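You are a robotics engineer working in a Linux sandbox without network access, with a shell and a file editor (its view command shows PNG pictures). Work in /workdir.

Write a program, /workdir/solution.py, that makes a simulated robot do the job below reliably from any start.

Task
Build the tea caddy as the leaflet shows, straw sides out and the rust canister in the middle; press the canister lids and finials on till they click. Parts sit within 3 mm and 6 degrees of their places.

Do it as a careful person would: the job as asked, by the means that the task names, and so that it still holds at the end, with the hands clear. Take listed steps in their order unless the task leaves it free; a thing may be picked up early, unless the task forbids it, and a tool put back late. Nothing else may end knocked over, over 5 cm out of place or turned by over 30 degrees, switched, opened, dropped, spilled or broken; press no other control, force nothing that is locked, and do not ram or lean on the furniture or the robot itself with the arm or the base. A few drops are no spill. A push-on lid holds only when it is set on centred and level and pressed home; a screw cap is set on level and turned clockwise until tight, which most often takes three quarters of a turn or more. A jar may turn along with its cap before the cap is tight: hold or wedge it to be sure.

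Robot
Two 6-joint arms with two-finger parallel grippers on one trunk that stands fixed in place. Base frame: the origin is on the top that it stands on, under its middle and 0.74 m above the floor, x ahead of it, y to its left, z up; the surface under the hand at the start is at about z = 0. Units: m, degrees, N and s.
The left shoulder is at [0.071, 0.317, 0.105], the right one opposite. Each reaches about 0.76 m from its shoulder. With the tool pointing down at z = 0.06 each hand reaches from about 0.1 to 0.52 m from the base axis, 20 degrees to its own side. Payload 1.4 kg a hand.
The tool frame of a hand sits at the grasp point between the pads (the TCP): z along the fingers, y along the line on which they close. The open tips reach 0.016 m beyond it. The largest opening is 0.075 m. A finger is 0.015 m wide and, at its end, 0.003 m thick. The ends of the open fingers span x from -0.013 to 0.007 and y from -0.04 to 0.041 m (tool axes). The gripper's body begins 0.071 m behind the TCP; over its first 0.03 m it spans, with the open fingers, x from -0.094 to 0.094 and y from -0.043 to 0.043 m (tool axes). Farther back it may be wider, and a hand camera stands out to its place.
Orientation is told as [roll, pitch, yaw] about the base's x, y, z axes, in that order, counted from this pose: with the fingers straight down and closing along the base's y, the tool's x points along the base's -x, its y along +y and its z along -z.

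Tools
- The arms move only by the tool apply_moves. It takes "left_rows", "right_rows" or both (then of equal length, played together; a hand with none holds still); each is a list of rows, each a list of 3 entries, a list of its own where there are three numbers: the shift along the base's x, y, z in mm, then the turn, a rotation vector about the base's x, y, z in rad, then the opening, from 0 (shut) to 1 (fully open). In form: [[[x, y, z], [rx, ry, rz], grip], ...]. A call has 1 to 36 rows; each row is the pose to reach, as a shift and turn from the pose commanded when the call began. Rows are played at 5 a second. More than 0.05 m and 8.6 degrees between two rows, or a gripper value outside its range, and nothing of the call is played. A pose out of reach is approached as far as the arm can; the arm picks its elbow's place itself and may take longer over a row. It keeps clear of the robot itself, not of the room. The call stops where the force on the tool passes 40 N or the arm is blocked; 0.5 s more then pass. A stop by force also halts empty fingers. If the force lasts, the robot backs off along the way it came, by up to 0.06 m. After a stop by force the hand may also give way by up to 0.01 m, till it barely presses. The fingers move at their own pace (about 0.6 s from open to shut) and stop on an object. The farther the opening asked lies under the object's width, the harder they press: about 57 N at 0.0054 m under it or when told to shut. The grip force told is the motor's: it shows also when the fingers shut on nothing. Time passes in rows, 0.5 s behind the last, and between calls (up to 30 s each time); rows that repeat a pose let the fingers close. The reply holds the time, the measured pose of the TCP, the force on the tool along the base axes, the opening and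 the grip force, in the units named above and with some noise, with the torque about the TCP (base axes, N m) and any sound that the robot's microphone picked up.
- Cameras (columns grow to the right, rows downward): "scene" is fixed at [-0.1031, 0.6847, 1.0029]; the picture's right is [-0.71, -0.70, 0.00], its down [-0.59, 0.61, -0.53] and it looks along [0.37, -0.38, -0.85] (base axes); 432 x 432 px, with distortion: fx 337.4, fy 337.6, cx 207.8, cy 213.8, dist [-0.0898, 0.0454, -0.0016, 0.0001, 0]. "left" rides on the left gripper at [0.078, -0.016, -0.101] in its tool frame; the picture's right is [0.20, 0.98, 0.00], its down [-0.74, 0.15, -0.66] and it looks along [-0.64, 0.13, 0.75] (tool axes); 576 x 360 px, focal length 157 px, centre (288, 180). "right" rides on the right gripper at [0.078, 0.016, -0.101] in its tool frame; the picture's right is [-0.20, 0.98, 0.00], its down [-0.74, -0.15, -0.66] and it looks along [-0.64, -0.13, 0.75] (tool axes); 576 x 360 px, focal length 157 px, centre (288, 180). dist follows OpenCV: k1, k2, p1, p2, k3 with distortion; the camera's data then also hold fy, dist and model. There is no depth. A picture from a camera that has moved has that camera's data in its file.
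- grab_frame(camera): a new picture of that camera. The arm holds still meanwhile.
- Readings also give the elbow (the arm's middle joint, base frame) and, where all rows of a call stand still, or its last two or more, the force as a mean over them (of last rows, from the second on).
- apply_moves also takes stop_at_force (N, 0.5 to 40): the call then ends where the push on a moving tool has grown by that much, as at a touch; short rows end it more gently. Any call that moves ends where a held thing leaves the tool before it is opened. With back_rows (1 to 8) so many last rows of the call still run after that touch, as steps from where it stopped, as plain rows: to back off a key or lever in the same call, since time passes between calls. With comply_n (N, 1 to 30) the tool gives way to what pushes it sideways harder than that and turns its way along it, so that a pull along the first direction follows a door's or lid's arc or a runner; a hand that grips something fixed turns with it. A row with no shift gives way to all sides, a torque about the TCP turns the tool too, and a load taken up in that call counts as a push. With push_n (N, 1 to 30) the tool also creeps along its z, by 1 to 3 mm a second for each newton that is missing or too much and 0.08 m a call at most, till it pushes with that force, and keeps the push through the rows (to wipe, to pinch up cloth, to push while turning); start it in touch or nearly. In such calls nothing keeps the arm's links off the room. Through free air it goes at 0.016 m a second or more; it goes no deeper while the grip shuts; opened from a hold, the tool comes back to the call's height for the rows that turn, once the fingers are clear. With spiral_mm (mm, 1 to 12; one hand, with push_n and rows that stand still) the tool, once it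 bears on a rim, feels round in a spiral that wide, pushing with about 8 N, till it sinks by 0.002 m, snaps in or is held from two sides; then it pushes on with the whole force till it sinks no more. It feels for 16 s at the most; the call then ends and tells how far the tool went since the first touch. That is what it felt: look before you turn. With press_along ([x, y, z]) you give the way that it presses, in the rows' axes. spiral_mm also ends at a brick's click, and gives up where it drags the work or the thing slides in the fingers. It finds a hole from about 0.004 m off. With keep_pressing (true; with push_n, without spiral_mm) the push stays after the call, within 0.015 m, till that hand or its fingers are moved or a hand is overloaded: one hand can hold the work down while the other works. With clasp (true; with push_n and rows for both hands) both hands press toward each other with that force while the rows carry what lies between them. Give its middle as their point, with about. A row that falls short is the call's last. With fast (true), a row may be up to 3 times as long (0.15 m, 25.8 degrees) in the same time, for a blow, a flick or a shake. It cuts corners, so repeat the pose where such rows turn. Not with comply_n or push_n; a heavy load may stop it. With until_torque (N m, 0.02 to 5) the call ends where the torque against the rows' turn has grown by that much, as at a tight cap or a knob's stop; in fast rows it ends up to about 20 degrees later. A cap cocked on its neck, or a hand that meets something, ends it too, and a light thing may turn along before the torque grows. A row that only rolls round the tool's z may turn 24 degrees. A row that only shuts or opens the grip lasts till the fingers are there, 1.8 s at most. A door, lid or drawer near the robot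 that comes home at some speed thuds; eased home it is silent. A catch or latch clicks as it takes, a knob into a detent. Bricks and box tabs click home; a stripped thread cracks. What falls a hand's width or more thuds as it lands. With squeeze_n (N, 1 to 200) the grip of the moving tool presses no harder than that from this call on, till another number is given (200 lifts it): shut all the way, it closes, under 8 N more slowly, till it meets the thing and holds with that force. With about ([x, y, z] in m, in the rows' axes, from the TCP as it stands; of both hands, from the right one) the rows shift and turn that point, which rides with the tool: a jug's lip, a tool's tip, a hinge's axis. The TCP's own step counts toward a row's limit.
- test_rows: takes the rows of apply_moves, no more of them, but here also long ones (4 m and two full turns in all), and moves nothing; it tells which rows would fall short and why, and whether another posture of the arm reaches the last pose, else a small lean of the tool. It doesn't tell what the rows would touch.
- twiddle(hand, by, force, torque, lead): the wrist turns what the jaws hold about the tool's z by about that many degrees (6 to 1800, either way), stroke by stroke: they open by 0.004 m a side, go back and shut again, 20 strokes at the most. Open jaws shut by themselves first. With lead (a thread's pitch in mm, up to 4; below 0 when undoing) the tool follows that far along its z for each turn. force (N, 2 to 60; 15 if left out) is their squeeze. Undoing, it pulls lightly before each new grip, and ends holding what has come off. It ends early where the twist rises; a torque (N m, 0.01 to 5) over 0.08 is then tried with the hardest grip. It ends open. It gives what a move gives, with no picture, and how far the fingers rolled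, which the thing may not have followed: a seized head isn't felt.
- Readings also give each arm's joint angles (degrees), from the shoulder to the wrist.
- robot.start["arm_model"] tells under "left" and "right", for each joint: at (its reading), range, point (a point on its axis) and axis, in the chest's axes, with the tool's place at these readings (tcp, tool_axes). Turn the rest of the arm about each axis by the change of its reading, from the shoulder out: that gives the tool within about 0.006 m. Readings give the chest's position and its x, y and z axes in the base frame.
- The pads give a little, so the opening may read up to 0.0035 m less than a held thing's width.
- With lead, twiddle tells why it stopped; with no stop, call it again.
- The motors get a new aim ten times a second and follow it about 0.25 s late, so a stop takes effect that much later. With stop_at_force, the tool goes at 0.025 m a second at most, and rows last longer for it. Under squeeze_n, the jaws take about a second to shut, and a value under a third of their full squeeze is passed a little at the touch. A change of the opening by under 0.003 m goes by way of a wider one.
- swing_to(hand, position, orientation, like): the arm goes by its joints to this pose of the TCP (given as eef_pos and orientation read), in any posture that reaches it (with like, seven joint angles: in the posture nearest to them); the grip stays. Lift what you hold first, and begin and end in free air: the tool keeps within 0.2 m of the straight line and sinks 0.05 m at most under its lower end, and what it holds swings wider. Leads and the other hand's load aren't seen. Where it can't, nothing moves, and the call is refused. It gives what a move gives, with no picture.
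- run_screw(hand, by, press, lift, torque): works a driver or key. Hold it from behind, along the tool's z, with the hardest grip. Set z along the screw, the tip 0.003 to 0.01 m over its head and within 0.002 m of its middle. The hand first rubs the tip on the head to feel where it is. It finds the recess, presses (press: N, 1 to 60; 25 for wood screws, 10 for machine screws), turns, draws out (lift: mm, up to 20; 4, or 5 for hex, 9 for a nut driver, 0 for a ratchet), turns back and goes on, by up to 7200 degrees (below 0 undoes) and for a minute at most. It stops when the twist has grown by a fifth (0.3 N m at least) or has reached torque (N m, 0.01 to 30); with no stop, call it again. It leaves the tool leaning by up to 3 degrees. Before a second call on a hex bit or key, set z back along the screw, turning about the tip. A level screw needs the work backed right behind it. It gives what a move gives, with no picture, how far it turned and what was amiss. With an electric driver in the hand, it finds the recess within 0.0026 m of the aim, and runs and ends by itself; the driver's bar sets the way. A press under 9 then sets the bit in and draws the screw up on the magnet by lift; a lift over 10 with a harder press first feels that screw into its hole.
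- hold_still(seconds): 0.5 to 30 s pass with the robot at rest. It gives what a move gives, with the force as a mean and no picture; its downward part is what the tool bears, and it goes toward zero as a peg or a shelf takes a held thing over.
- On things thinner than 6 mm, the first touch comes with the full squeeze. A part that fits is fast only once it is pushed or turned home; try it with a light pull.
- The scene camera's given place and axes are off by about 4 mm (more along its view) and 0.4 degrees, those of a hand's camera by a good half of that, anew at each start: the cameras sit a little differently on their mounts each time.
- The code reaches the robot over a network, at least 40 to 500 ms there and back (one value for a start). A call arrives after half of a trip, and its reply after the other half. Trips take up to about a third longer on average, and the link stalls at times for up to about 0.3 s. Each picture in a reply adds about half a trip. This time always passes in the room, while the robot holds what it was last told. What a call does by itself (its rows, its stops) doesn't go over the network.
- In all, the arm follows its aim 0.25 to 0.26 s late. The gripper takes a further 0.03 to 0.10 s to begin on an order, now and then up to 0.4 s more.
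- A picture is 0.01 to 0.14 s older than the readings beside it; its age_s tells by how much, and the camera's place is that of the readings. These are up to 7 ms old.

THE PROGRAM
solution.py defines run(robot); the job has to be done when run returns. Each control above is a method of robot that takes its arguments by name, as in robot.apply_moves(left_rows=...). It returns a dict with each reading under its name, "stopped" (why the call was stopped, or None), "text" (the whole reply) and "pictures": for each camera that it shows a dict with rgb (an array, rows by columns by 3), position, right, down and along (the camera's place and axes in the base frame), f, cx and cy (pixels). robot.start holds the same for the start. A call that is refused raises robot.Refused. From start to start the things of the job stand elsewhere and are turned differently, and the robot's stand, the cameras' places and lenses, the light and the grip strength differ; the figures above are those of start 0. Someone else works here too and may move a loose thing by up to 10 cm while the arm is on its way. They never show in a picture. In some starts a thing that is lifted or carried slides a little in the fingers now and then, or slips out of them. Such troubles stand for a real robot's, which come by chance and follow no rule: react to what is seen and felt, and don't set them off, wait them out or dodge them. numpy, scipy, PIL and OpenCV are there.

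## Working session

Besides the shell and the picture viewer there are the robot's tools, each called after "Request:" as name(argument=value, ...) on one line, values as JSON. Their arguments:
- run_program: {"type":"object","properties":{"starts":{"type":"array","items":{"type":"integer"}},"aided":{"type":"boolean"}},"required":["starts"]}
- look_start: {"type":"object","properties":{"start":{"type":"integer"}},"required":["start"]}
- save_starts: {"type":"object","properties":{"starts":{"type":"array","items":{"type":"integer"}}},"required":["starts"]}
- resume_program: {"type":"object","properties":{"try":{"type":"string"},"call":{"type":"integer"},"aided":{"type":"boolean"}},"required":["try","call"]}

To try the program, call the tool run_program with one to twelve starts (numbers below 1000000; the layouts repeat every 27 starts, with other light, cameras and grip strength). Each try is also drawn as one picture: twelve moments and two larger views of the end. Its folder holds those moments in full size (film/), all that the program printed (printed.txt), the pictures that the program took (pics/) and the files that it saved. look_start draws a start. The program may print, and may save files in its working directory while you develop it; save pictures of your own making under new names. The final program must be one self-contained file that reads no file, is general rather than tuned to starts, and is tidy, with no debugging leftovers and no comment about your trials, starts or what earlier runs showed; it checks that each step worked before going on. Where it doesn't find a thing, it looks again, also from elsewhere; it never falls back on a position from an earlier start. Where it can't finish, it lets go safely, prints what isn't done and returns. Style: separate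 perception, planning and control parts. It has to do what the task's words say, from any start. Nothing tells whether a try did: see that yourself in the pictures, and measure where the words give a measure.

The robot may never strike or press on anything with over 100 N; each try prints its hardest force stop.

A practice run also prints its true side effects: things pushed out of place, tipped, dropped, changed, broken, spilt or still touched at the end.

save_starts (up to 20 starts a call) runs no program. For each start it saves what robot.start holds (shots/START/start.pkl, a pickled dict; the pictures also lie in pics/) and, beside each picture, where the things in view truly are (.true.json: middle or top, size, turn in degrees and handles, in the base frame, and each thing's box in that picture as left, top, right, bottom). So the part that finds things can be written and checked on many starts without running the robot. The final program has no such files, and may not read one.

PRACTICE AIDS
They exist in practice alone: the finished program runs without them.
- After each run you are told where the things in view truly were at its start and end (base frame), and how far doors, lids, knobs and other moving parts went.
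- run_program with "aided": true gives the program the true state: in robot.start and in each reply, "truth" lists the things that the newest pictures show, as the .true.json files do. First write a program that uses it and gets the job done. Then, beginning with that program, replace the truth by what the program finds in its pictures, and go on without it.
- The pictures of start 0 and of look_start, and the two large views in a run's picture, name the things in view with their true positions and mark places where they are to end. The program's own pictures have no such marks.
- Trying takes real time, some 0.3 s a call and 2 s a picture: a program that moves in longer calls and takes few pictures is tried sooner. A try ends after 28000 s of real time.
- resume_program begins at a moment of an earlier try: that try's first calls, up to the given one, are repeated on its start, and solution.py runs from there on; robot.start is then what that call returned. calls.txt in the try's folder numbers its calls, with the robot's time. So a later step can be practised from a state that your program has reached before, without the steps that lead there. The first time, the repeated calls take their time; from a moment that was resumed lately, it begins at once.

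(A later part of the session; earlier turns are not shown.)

View /workdir/v/a.png

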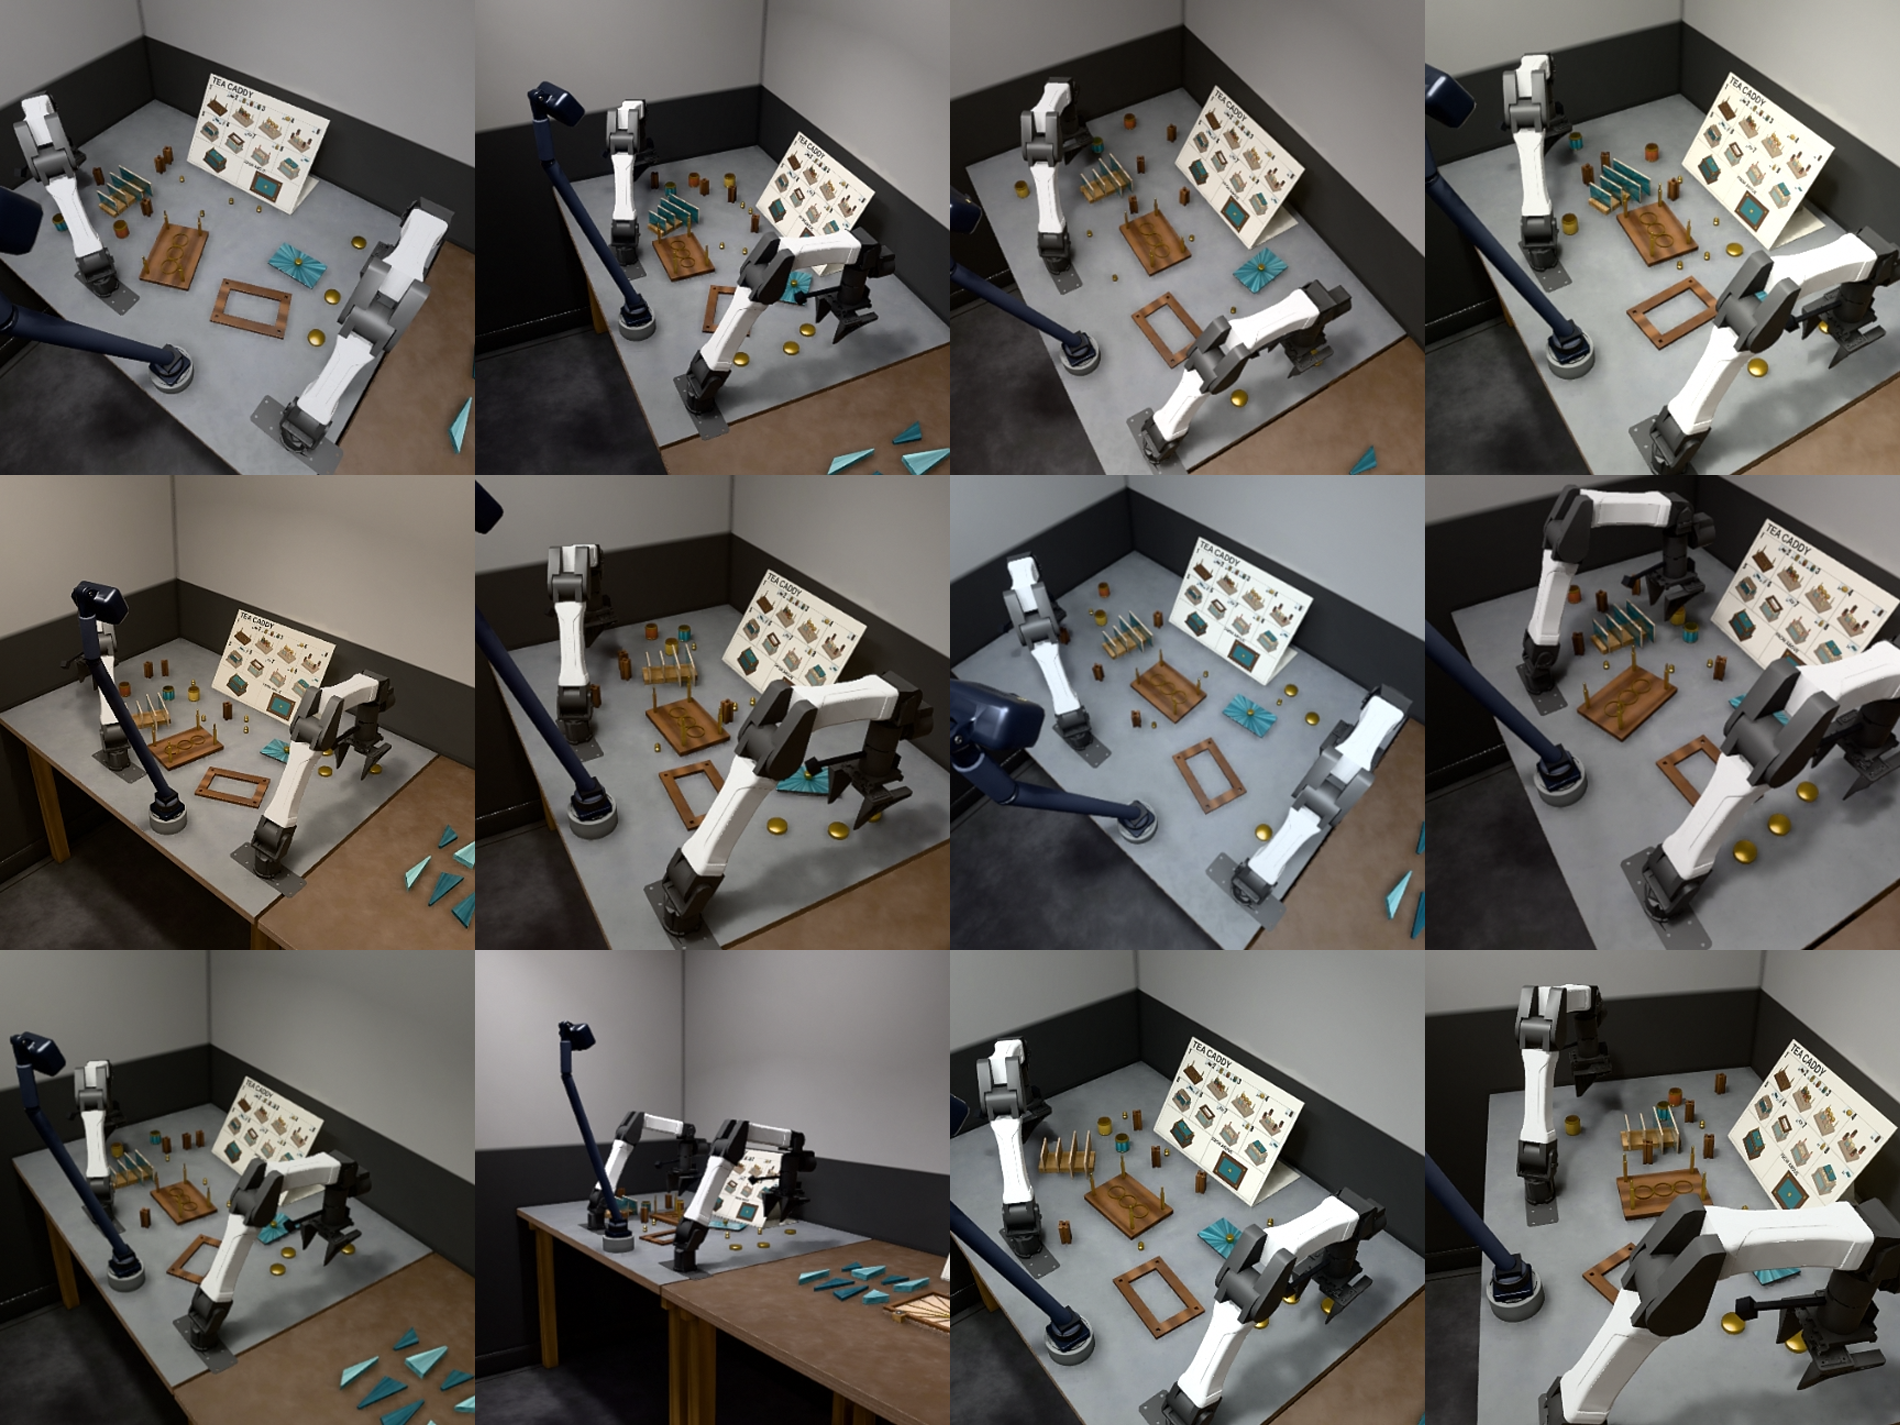

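View /workdir/v/b.png

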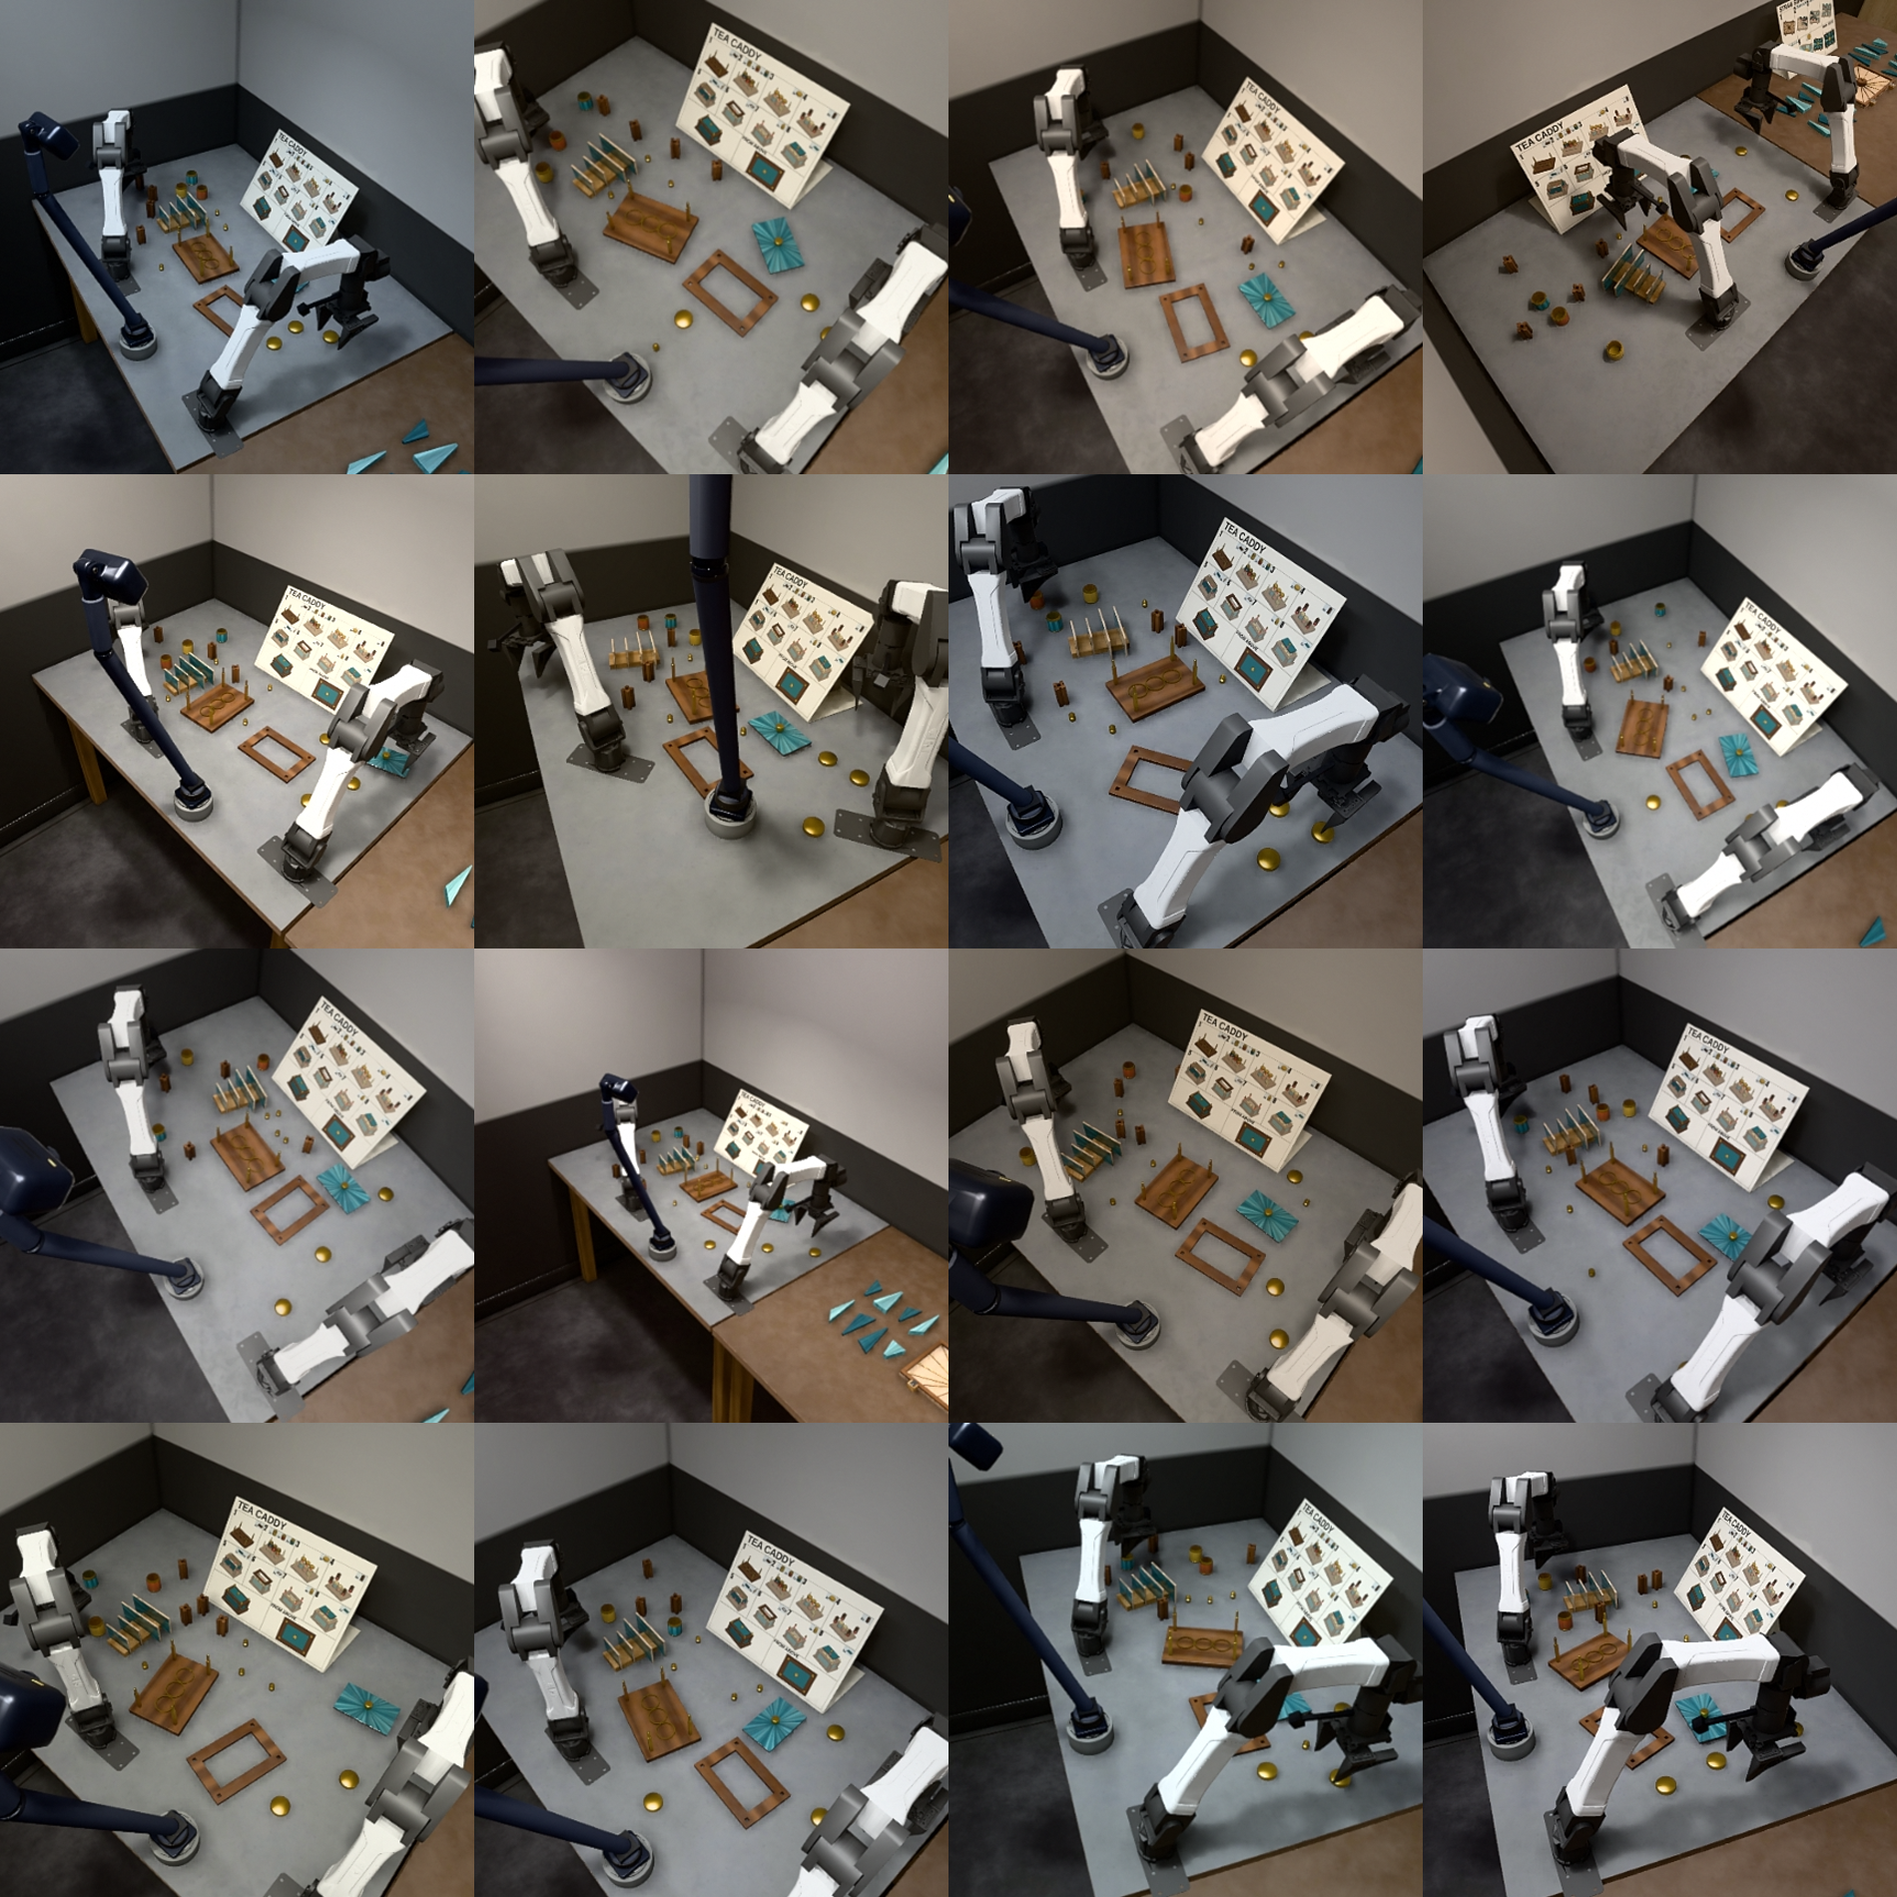

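```bash
cd /workdir; cat > stats.py <<'E'
import json,glob,pickle,numpy as np,collections
S=collections.defaultdict(list)
for i in list(range(30))+[54,55]:
    things={}
    t=json.load(open(f'shots/{i}/pics/000_scene.true.json'))
    d=pickle.load(open(f'shots/{i}/start.pkl','rb'))
    c=collections.Counter(x['name'] for x in t['things'])
    p=[x for x in t['things'] if x['name']=='caddy plinth']
    pan=[x for x in t['things'] if 'panel' in x['name']]
    print(i,len(t['things']),p[0]['centre'][:2] if p else None,p[0]['yaw'] if p else None,[x['yaw'] for x in pan], d['left_eef_pos'],d['right_eef_pos'],[k for k in t if k not in('things','time_s')], d['pictures']['left']['f'], d['arm_model']['left']['point'][0])
    for x in t['things']: S[x['name']].append(x['centre']+[x['yaw']]+x['size'])
for k,v in S.items():
    v=np.array(v); print(k,len(v),v.min(0),v.max(0))
E
python3 stats.py
```

```text
0 16 [0.337, 0.208] -24.0 [-78.0, -78.0, -78.0, -78.0] [0.2164, 0.6175, 0.1061] [0.3978, -0.2964, 0.1164] [] 157.1 [0.06, 0.3, -0.0409]
1 16 [0.249, 0.217] 23.0 [-89.0, -89.0, -89.0, -89.0] [0.1879, 0.6288, 0.1089] [0.3968, -0.2969, 0.1186] [] 157.1 [0.06, 0.3, -0.0409]
2 16 [0.224, 0.239] -92.0 [-67.0, -67.0, -67.0, -67.0] [0.187, 0.6281, 0.1078] [0.3974, -0.2968, 0.1182] [] 157.1 [0.06, 0.3, -0.0409]
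3 16 [0.34, 0.23] -90.0 [-87.0, -87.0, -87.0, -87.0] [0.2194, 0.6121, 0.1095] [0.3967, -0.2973, 0.1187] [] 157.1 [0.06, 0.3, -0.0409]
4 16 [0.35, 0.246] -94.0 [-73.0, -73.0, -73.0, -73.0] [0.1865, 0.6289, 0.1092] [0.397, -0.2964, 0.1186] [] 157.1 [0.06, 0.3, -0.0409]
5 16 [0.252, 0.211] -11.0 [-117.0, -117.0, -117.0, -117.0] [0.1874, 0.6292, 0.1088] [0.3977, -0.2969, 0.1178] [] 157.1 [0.06, 0.3, -0.0409]
6 16 [0.318, 0.213] -88.0 [-107.0, -107.0, -107.0, -107.0] [0.187, 0.6288, 0.1014] [0.3988, -0.2966, 0.117] [] 157.1 [0.06, 0.3, -0.0409]
7 16 [0.355, 0.23] -92.0 [-102.0, -102.0, -102.0, -102.0] [0.1929, 0.626, 0.1113] [0.3977, -0.2971, 0.1177] [] 157.1 [0.06, 0.3, -0.0409]
8 16 [0.221, 0.139] -159.0 [-87.0, -87.0, -87.0, -87.0] [0.3952, 0.2967, 0.1128] [0.3981, -0.2973, 0.1186] [] 157.1 [0.06, 0.3, -0.0409]
9 16 [0.307, 0.231] -93.0 [-92.0, -92.0, -92.0, -92.0] [0.1878, 0.6295, 0.1094] [0.397, -0.2967, 0.1186] [] 157.1 [0.06, 0.3, -0.0409]
10 16 [0.383, 0.248] -87.0 [-93.0, -93.0] [0.3972, 0.2969, 0.1098] [0.3977, -0.2964, 0.1177] [] 157.1 [0.06, 0.3, -0.0409]
11 16 [0.334, 0.265] 94.0 [-127.0, -127.0, -127.0, -127.0] [0.1944, 0.627, 0.1007] [0.397, -0.2971, 0.1186] [] 157.1 [0.06, 0.3, -0.0409]
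12 16 [0.339, 0.237] -2.0 [-94.0, -94.0, -94.0, -94.0] [0.1922, 0.627, 0.1081] [0.3976, -0.2967, 0.1176] [] 157.1 [0.06, 0.3, -0.0409]
13 16 [0.325, 0.234] -91.0 [-90.0, -90.0, -90.0, -90.0] [0.1875, 0.6297, 0.1092] [0.3974, -0.2968, 0.1179] [] 157.1 [0.06, 0.3, -0.0409]
14 16 [0.295, 0.239] 108.0 [-90.0, -90.0, -90.0, -90.0] [0.2025, 0.6223, 0.1128] [0.3969, -0.2972, 0.1185] [] 157.1 [0.06, 0.3, -0.0409]
15 16 [0.222, 0.221] -111.0 [-95.0, -95.0, -95.0, -95.0] [0.188, 0.6294, 0.1106] [0.3973, -0.2967, 0.1186] [] 157.1 [0.06, 0.3, -0.0409]
16 16 [0.301, 0.223] -172.0 [-74.0, -74.0, -74.0, -74.0] [0.3959, 0.297, 0.1099] [0.3977, -0.2967, 0.1181] [] 157.1 [0.06, 0.3, -0.0409]
17 16 [0.302, 0.252] -175.0 [-94.0, -94.0, -94.0, -94.0] [0.1875, 0.6293, 0.1156] [0.3979, -0.2973, 0.1244] [] 157.1 [0.06, 0.3, -0.0409]
18 16 [0.362, 0.186] -139.0 [-149.0, -149.0, -149.0, -149.0] [0.1928, 0.629, 0.1033] [0.2996, -0.2427, 0.1242] [] 157.1 [0.06, 0.3, -0.0409]
19 16 [0.387, 0.195] 179.0 [-106.0, -106.0, -106.0, -106.0] [0.227, 0.6136, 0.1082] [0.3976, -0.2966, 0.119] [] 157.1 [0.06, 0.3, -0.0409]
20 16 [0.243, 0.218] 52.0 [-93.0, -93.0, -93.0, -93.0] [0.1876, 0.629, 0.1085] [0.3978, -0.2966, 0.1177] [] 157.1 [0.06, 0.3, -0.0409]
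21 16 [0.34, 0.23] -90.0 [-99.0, -99.0, -99.0, -99.0] [0.1878, 0.6283, 0.1085] [0.3971, -0.2964, 0.1186] [] 157.1 [0.06, 0.3, -0.0409]
22 16 [0.378, 0.233] 178.0 [-102.0, -102.0, -102.0, -102.0] [0.1868, 0.6268, 0.1077] [0.3976, -0.2974, 0.1185] [] 157.1 [0.06, 0.3, -0.0409]
23 16 [0.332, 0.185] 6.0 [-83.0, -83.0, -83.0, -83.0] [0.2121, 0.6204, 0.109] [0.3977, -0.2972, 0.1184] [] 157.1 [0.06, 0.3, -0.0409]
24 16 [0.323, 0.214] -83.0 [-98.0, -98.0, -98.0, -98.0] [0.1869, 0.6278, 0.1042] [0.3991, -0.2968, 0.1161] [] 157.1 [0.06, 0.3, -0.0409]
25 16 [0.259, 0.25] 13.0 [-90.0, -90.0, -90.0, -90.0] [0.1595, 0.54, 0.1312] [0.3972, -0.2971, 0.1263] [] 157.1 [0.06, 0.3, -0.0409]
26 16 [0.257, 0.236] 75.0 [-94.0, -94.0, -94.0, -94.0] [0.1595, 0.542, 0.1267] [0.3959, -0.2971, 0.1242] [] 157.1 [0.06, 0.3, -0.0409]
27 16 [0.337, 0.208] -24.0 [-78.0, -78.0, -78.0, -78.0] [0.2163, 0.6175, 0.1063] [0.3981, -0.2966, 0.1167] [] 157.1 [0.06, 0.3, -0.0409]
28 16 [0.249, 0.217] 23.0 [-89.0, -89.0, -89.0, -89.0] [0.1879, 0.6287, 0.1092] [0.3969, -0.2969, 0.1189] [] 157.1 [0.06, 0.3, -0.0409]
29 16 [0.224, 0.239] -92.0 [-67.0, -67.0, -67.0, -67.0] [0.1871, 0.6282, 0.1076] [0.3975, -0.2968, 0.118] [] 157.1 [0.06, 0.3, -0.0409]
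54 16 [0.337, 0.208] -24.0 [-78.0, -78.0, -78.0, -78.0] [0.2164, 0.6173, 0.106] [0.398, -0.2965, 0.1162] [] 157.1 [0.06, 0.3, -0.0409]
55 16 [0.249, 0.217] 23.0 [-89.0, -89.0, -89.0, -89.0] [0.1877, 0.6286, 0.109] [0.3968, -0.2971, 0.1187] [] 157.1 [0.06, 0.3, -0.0409]
caddy plinth 32 [ 2.21e-01  1.39e-01  4.80e-02 -1.75e+02  2.00e-01  1.40e-01  9.60e-02] [3.87e-01 2.65e-01 4.80e-02 1.79e+02 2.00e-01 1.40e-01 9.60e-02]
teal tea canister 32 [ 1.18e-01  2.69e-01  2.10e-02 -1.79e+02  4.10e-02  4.10e-02  4.20e-02] [7.36e-01 7.32e-01 2.10e-02 1.74e+02 4.10e-02 4.10e-02 4.20e-02]
rust tea canister 32 [ 1.21e-01  3.48e-01  2.10e-02 -1.76e+02  4.10e-02  4.10e-02  4.20e-02] [6.94e-01 7.56e-01 2.10e-02 1.77e+02 4.10e-02 4.10e-02 4.20e-02]
golden tea canister 32 [ 6.40e-02  3.05e-01  2.10e-02 -1.77e+02  4.10e-02  4.10e-02  4.20e-02] [6.53e-01 6.94e-01 2.10e-02 1.71e+02 4.10e-02 4.10e-02 4.20e-02]
grooved post 128 [ 1.11e-01  8.80e-02  1.20e-02 -1.78e+02  2.40e-02  2.40e-02  6.00e-02] [6.63e-01 7.24e-01 3.00e-02 1.80e+02 2.40e-02 2.40e-02 6.00e-02]
short straw panel 62 [ 1.69e-01  3.60e-01  3.50e-02 -1.49e+02  8.20e-02  5.00e-03  5.90e-02] [ 4.67e-01  5.47e-01  3.50e-02 -6.70e+01  8.20e-02  5.00e-03  5.90e-02]
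long straw panel 64 [ 2.49e-01  3.65e-01  3.50e-02 -1.49e+02  1.42e-01  5.00e-03  5.90e-02] [ 5.09e-01  5.09e-01  3.50e-02 -6.70e+01  1.42e-01  5.00e-03  5.90e-02]
caddy collar 32 [ 1.36e-01 -1.33e-01  5.00e-03 -1.75e+02  1.88e-01  1.28e-01  1.00e-02] [3.48e-01 9.40e-02 5.00e-03 9.20e+01 1.88e-01 1.28e-01 1.00e-02]
sunburst lid 32 [ 2.80e-01 -2.41e-01  1.60e-02 -1.76e+02  1.41e-01  8.80e-02  3.10e-02] [5.56e-01 3.80e-02 1.60e-02 1.46e+02 1.41e-01 8.80e-02 3.10e-02]
canister lid 65 [ 1.16e-01 -3.23e-01  6.00e-03 -1.74e+02  4.30e-02  4.30e-02  1.20e-02] [6.19e-01 7.20e-02 6.00e-03 1.79e+02 4.30e-02 4.30e-02 1.20e-02]
brass finial 1 [ 5.08e-01 -1.02e-01  1.20e-02  1.05e+02  1.50e-02  1.50e-02  2.30e-02] [ 5.08e-01 -1.02e-01  1.20e-02  1.05e+02  1.50e-02  1.50e-02  2.30e-02]
```

```bash
cd /workdir; python3 - <<'E'
import json,numpy as np
import cv2
img=np.full((5*330,6*300,3),255,np.uint8)
col={'caddy plinth':(0,80,160),'grooved post':(0,0,0),'caddy collar':(0,120,200),'sunburst lid':(160,160,0),'canister lid':(0,200,255),'teal tea canister':(160,160,0),'rust tea canister':(0,0,255),'golden tea canister':(0,200,200)}
for i in range(27):
    T={}
    for c in ['scene','left','right']:
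        t=json.load(open(f'shots/{i}/pics/000_{c}.true.json'))
        for x in t['things']: T[(x['name'],tuple(x['centre']))]=x
    for x in T.values():
        if x['tilt']!=0 or 'finial' in x['name']: print(i,x)
        if x['name']=='grooved post' and x['centre'][2]<0.025: print(i,x)
    ox,oy=(i%6)*300,(i//6)*330
    def P(x,y): return (int(ox+ (0.8-y)*250), int(oy+(0.9-x)*250+40))
    cv2.putText(img,str(i),(ox+5,oy+60),0,0.7,(0,0,0),2)
    for s in (0.3,-0.3): cv2.circle(img,P(0.06,s),8,(0,0,0),1); cv2.circle(img,P(0.06,s),int(0.5*250),(220,220,220),1)
    for x in T.values():
        c=np.array(x['centre'][:2]);a=np.radians(x['yaw']);R=np.array([[np.cos(a),-np.sin(a)],[np.sin(a),np.cos(a)]])
        pts=[P(*(c+R@(np.array(k)*x['size'][:2])/2)) for k in [(1,1),(1,-1),(-1,-1),(-1,1)]]
        cv2.polylines(img,[np.array(pts)],True,col.get(x['name'],(0,150,0)),2)
    print(i,len(T),'far from left base:',[ (x['name'][:6],round(float(np.hypot(x['centre'][0]-.06,x['centre'][1]-.3)),2)) for x in T.values() if np.hypot(x['centre'][0]-.06,x['centre'][1]-.3)>0.56 and x['centre'][1]>0.1], 'near',[ (x['name'][:6],round(float(np.hypot(x['centre'][0]-.06,x['centre'][1]-.3)),2)) for x in T.values() if np.hypot(x['centre'][0]-.06,x['centre'][1]-.3)<0.2])
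cv2.imwrite('v/a.png',img)
E
```

```text
0 16 far from left base: [('groove', 0.63)] near []
1 16 far from left base: [] near [('rust t', 0.18)]
2 16 far from left base: [('golden', 0.56)] near [('caddy ', 0.17), ('short ', 0.18)]
3 16 far from left base: [('rust t', 0.63), ('groove', 0.62)] near []
4 16 far from left base: [] near [('golden', 0.13)]
5 {'name': 'grooved post', 'centre': [0.134, 0.422, 0.012], 'size': [0.024, 0.024, 0.06], 'yaw': -52.0, 'tilt': 90, 'foot_top_z': [0.0, 0.024]}
5 {'name': 'grooved post', 'centre': [0.134, 0.422, 0.012], 'size': [0.024, 0.024, 0.06], 'yaw': -52.0, 'tilt': 90, 'foot_top_z': [0.0, 0.024]}
5 16 far from left base: [('groove', 0.57)] near [('groove', 0.14)]
6 16 far from left base: [('teal t', 0.59)] near [('groove', 0.14)]
7 16 far from left base: [('rust t', 0.63)] near [('groove', 0.17)]
8 16 far from left base: [] near [('groove', 0.15)]
9 16 far from left base: [] near [('groove', 0.14), ('short ', 0.2)]
10 {'name': 'brass finial', 'centre': [0.508, -0.102, 0.012], 'size': [0.015, 0.015, 0.023], 'yaw': 105.0, 'tilt': 0, 'foot_top_z': [0.0, 0.023], 'box': [405, 160, 421, 173]}
10 16 far from left base: [] near [('groove', 0.2), ('groove', 0.1)]
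11 16 far from left base: [] near [('groove', 0.09)]
12 16 far from left base: [('groove', 0.68)] near []
13 16 far from left base: [] near [('groove', 0.17)]
14 16 far from left base: [] near []
15 16 far from left base: [] near [('caddy ', 0.18)]
16 16 far from left base: [('groove', 0.6)] near [('short ', 0.19)]
17 16 far from left base: [('teal t', 0.58)] near []
18 16 far from left base: [('teal t', 0.69), ('rust t', 0.67), ('golden', 0.59), ('groove', 0.56)] near []
19 16 far from left base: [] near [('groove', 0.12), ('groove', 0.19)]
20 16 far from left base: [('teal t', 0.63), ('groove', 0.57)] near []
21 16 far from left base: [('rust t', 0.57)] near [('teal t', 0.16), ('groove', 0.14)]
22 16 far from left base: [('teal t', 0.59)] near [('rust t', 0.12)]
23 16 far from left base: [('rust t', 0.61), ('groove', 0.63)] near [('short ', 0.18)]
24 16 far from left base: [('groove', 0.56)] near []
25 16 far from left base: [('groove', 0.57)] near []
26 16 far from left base: [('groove', 0.65)] near [('rust t', 0.13)]
```

View /workdir/v/a.png

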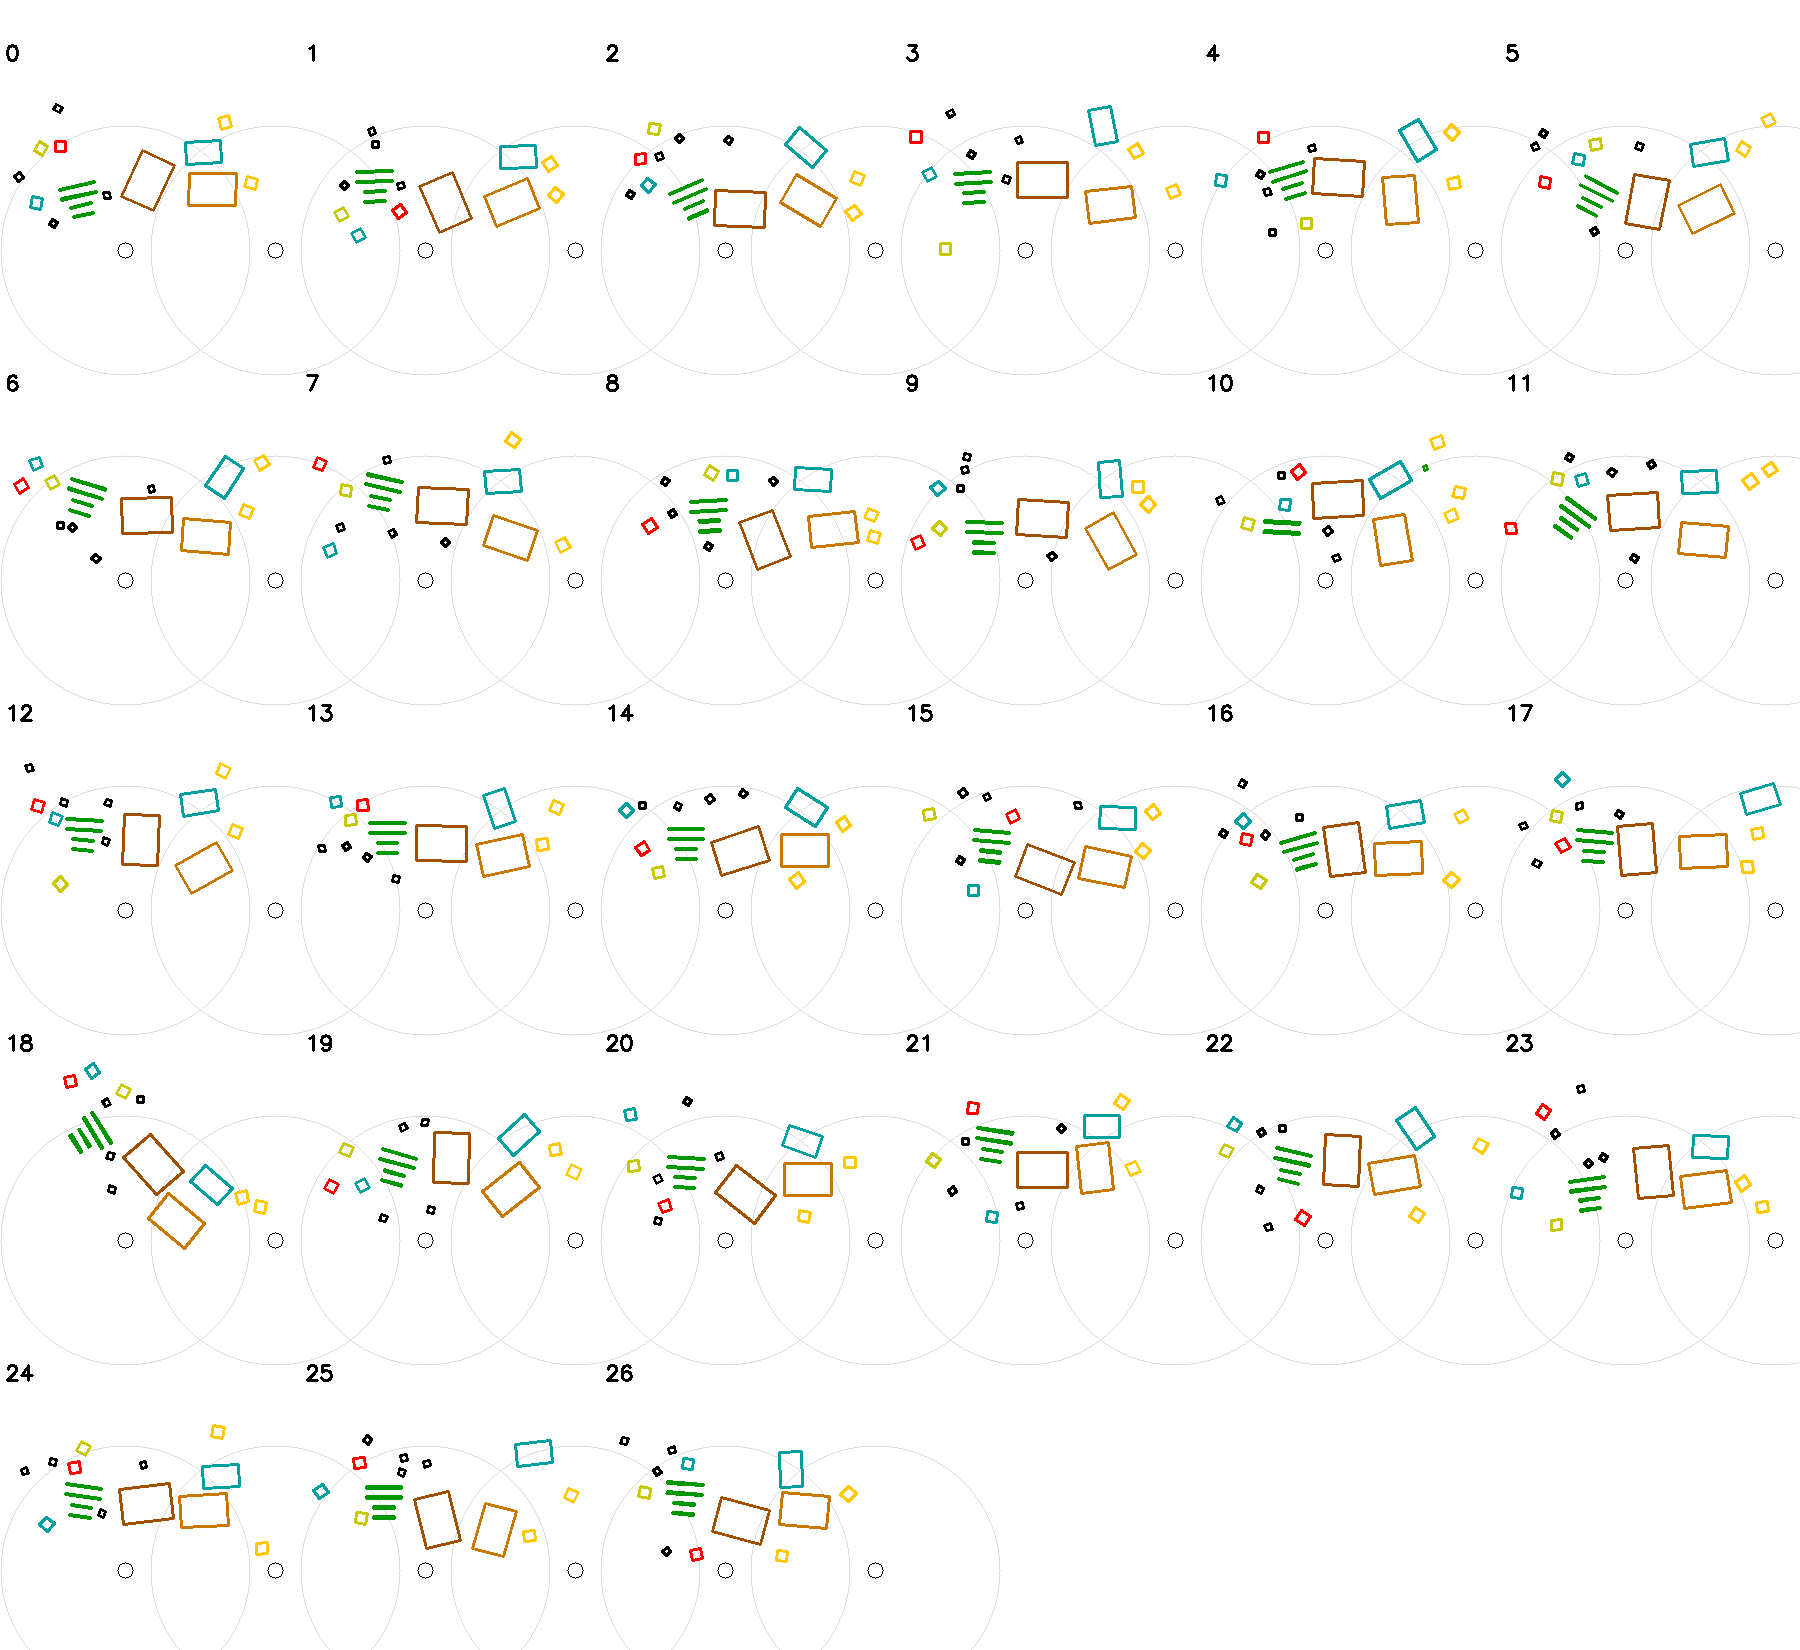

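```bash
cd /workdir; python3 - <<'E'
import pickle,numpy as np,cv2
d=pickle.load(open('shots/0/start.pkl','rb'))
p=d['pictures']['scene']
K=np.array([[p['f'],0,p['cx']],[0,p['fy'],p['cy']],[0,0,1]])
def bp(u,v,z=0):
    x,y=cv2.undistortPoints(np.array([[[u,v]]],float),K,p['dist'])[0,0]
    r=x*p['right']+y*p['down']+p['along']
    return p['position']+r*(z-p['position'][2])/r[2]
for u,v in [(290,620),(623,372),(168,500),(362,640),(838,340),(880,280)]: print(bp(50+u/4,50+v/4))
E
cat > solution.py <<'E'
import numpy as np, os, sys, pickle
from scipy.spatial.transform import Rotation as Rot
R0=np.diag([-1.,1,-1])
def ori2R(o): return Rot.from_euler('xyz',o,degrees=True).as_matrix()@R0
class Arm:
    def __init__(s,robot,side):
        s.r=robot; s.side=side; s.last=robot.start
        s.p=np.array(robot.start[side+'_eef_pos']); s.R=ori2R(robot.start[side+'_orientation']); s.g=1.0
    def go(s,p,ori,g=None,**kw):
        R=ori2R(ori); p=np.array(p,float)
        if g is not None: s.g=g
        dp=p-s.p; rv=Rot.from_matrix(R@s.R.T).as_rotvec()
        n=int(max(1,np.ceil(np.linalg.norm(dp)/0.04),np.ceil(np.degrees(np.linalg.norm(rv))/8)))
        rows=[[list(dp*1000*(i+1)/n),list(rv*(i+1)/n),s.g] for i in range(n)]
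        rep=s.r.apply_moves(**{s.side+'_rows':rows},**kw)
        s.p=p; s.R=R; s.last=rep
        print('cmd',p,ori,'got',rep[s.side+'_eef_pos'],rep[s.side+'_orientation'],rep['stopped'],rep['time'],list(rep.get('pictures',{})))
        return rep
def run(robot):
    print(os.getcwd(), os.listdir('.'), sys.version, dir(robot))
    print(robot.start.keys())
    L=Arm(robot,'left')
    rep=L.go([0.22,0.6,0.22],[0,0,0])
    print(rep['text']); print(rep.keys())
    rep=robot.grab_frame(camera='left'); print(rep['text']); print(rep.keys())
    L.go([0.45,0.3,0.22],[0,-10,0]); robot.grab_frame(camera='left')
    L.go([0.55,0.28,0.13],[0,0,0]); robot.grab_frame(camera='left')
    L.go([0.53,0.2,0.10],[0,-15,0]); robot.grab_frame(camera='left')
    L.go([0.35,0.2,0.15],[0,10,0]); robot.grab_frame(camera='left')
    L.go([0.3,0.2,0.13],[0,0,0]); robot.grab_frame(camera='left')
    robot.grab_frame(camera='scene')
    rep=robot.test_rows(left_rows=[[[400,0,-100],[0,0,0],1]]); print(rep)
E
```

```text
[0.578414   0.42667568 0.        ]
[0.57666977 0.00448977 0.        ]
[0.77188491 0.42458871 0.        ]
[0.51562085 0.39470977 0.        ]
[ 0.45061851 -0.1834445   0.        ]
[ 0.47574945 -0.28439272  0.        ]
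```

Request:
run_program(starts=[0], aided=true)

```text
start 0: the program ran to its end; ended at 12 s after 14 calls; force stops 0; side effects: none; picture: runs/003_start0/film.png
truly, at the start (base frame, m): caddy plinth middle [0.337, 0.208, 0.048], turned -24.0 degrees; teal tea canister middle [0.248, 0.655, 0.021], turned 79.0 degrees; rust tea canister middle [0.473, 0.558, 0.021], turned -1.0 degrees; golden tea canister middle [0.466, 0.636, 0.021], turned -29.0 degrees; grooved post middle [0.167, 0.587, 0.03], turned 61.0 degrees; grooved post middle [0.352, 0.724, 0.03], turned -54.0 degrees; grooved post middle [0.627, 0.568, 0.03], turned -30.0 degrees; grooved post middle [0.278, 0.373, 0.03], turned 7.0 degrees; short straw panel middle [0.199, 0.467, 0.035], turned -78.0 degrees; short straw panel middle [0.238, 0.476, 0.035], turned -78.0 degrees; long straw panel middle [0.277, 0.484, 0.035], turned -78.0 degrees; long straw panel middle [0.316, 0.492, 0.035], turned -78.0 degrees; caddy collar middle [0.302, -0.051, 0.005], turned -91.0 degrees; sunburst lid middle [0.45, -0.014, 0.016], turned -88.0 degrees; canister lid middle [0.328, -0.205, 0.006], turned 166.0 degrees; canister lid middle [0.57, -0.1, 0.006], turned -73.0 degrees
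truly, at the end (base frame, m): caddy plinth middle [0.337, 0.208, 0.048], turned -24.0 degrees; teal tea canister middle [0.248, 0.655, 0.021], turned 79.0 degrees; rust tea canister middle [0.473, 0.558, 0.021], turned -1.0 degrees; golden tea canister middle [0.466, 0.636, 0.021], turned -29.0 degrees; grooved post middle [0.167, 0.587, 0.03], turned 61.0 degrees; grooved post middle [0.352, 0.724, 0.03], turned -54.0 degrees; grooved post middle [0.627, 0.568, 0.03], turned -30.0 degrees; grooved post middle [0.278, 0.373, 0.03], turned 7.0 degrees; short straw panel middle [0.199, 0.467, 0.035], turned -78.0 degrees; short straw panel middle [0.238, 0.476, 0.035], turned -78.0 degrees; long straw panel middle [0.277, 0.484, 0.035], turned -78.0 degrees; long straw panel middle [0.316, 0.492, 0.035], turned -78.0 degrees; caddy collar middle [0.302, -0.051, 0.005], turned -91.0 degrees; sunburst lid middle [0.45, -0.014, 0.016], turned -88.0 degrees; canister lid middle [0.328, -0.205, 0.006], turned 166.0 degrees; canister lid middle [0.57, -0.1, 0.006], turned -73.0 degrees
hort by 0.105 m and 0.0 degrees; no clear posture reaches the last pose from here; it does with the tool turned by [0.0, -30.0, 0.0] degrees about the base axes)', 'truth': [{'name': 'caddy plinth', 'centre': [0.337, 0.208, 0.048], 'size': [0.2, 0.14, 0.096], 'yaw': -24.0, 'tilt': 0, 'foot_top_z': [0.0, 0.096]}, {'name': 'teal tea canister', 'centre': [0.248, 0.655, 0.021], 'size': [0.041, 0.041, 0.042], 'yaw': 79.0, 'tilt': 0, 'foot_top_z': [0.0, 0.043]}, {'name': 'rust tea canister', 'centre': [0.473, 0.558, 0.021], 'size': [0.041, 0.041, 0.042], 'yaw': -1.0, 'tilt': 0, 'foot_top_z': [0.0, 0.043]}, {'name': 'golden tea canister', 'centre': [0.466, 0.636, 0.021], 'size': [0.041, 0.041, 0.042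], 'yaw': -29.0, 'tilt': 0, 'foot_top_z': [0.0, 0.043]}, {'name': 'grooved post', 'centre': [0.167, 0.587, 0.03], 'size': [0.024, 0.024, 0.06], 'yaw': 61.0, 'tilt': 0, 'foot_top_z': [0.0, 0.06]}, {'name': 'grooved post', 'centre': [0.352, 0.724, 0.03], 'size': [0.024, 0.024, 0.06], 'yaw': -54.0, 'tilt': 0, 'foot_top_z': [0.0, 0.06]}, {'name': 'grooved post', 'centre': [0.627, 0.568, 0.03], 'size': [0.024, 0.024, 0.06], 'yaw': -30.0, 'tilt': 0, 'foot_top_z': [0.0, 0.06]}, {'name': 'grooved post', 'centre': [0.278, 0.373, 0.03], 'size': [0.024, 0.024, 0.06], 'yaw': 7.0, 'tilt': 0, 'foot_top_z': [0.0, 0.06]}, {'name': 'short straw panel', 'centre': [0.199, 0.467, 0.035], 'size': [0.082, 0.005, 0.059], 'yaw': -78.0, 'tilt': 0, 'foot_top_z': [0.005, 0.064]}, {'name': 'short straw panel', 'centre': [0.238, 0.476, 0.035], 'size': [0.082, 0.005, 0.059], 'yaw': -78.0, 'tilt': 0, 'foot_top_z': [0.005, 0.064]}, {'name': 'long straw panel', 'centre': [0.277, 0.484, 0.035], 'size': [0.142, 0.005, 0.059], 'yaw': -78.0, 'tilt': 0, 'foot_top_z': [0.005, 0.064]}, {'name': 'long straw panel', 'centre': [0.316, 0.492, 0.035], 'size': [0.142, 0.005, 0.059], 'yaw': -78.0, 'tilt': 0, 'foot_top_z': [0.005, 0.064]}, {'name': 'caddy collar', 'centre': [0.302, -0.051, 0.005], 'size': [0.188, 0.128, 0.01], 'yaw': -91.0, 'tilt': 0, 'foot_top_z': [0.0, 0.01]}, {'name': 'sunburst lid', 'centre': [0.45, -0.014, 0.016], 'size': [0.141, 0.088, 0.031], 'yaw': -88.0, 'tilt': 0, 'foot_top_z': [0.0, 0.031]}, {'name': 'canister lid', 'centre': [0.328, -0.205, 0.006], 'size': [0.043, 0.043, 0.012], 'yaw': 166.0, 'tilt': 0, 'foot_top_z': [0.0, 0.012]}, {'name': 'canister lid', 'centre': [0.57, -0.1, 0.006], 'size': [0.043, 0.043, 0.012], 'yaw': -73.0, 'tilt': 0, 'foot_top_z': [0.0, 0.012]}], 'pictures': {}}
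```

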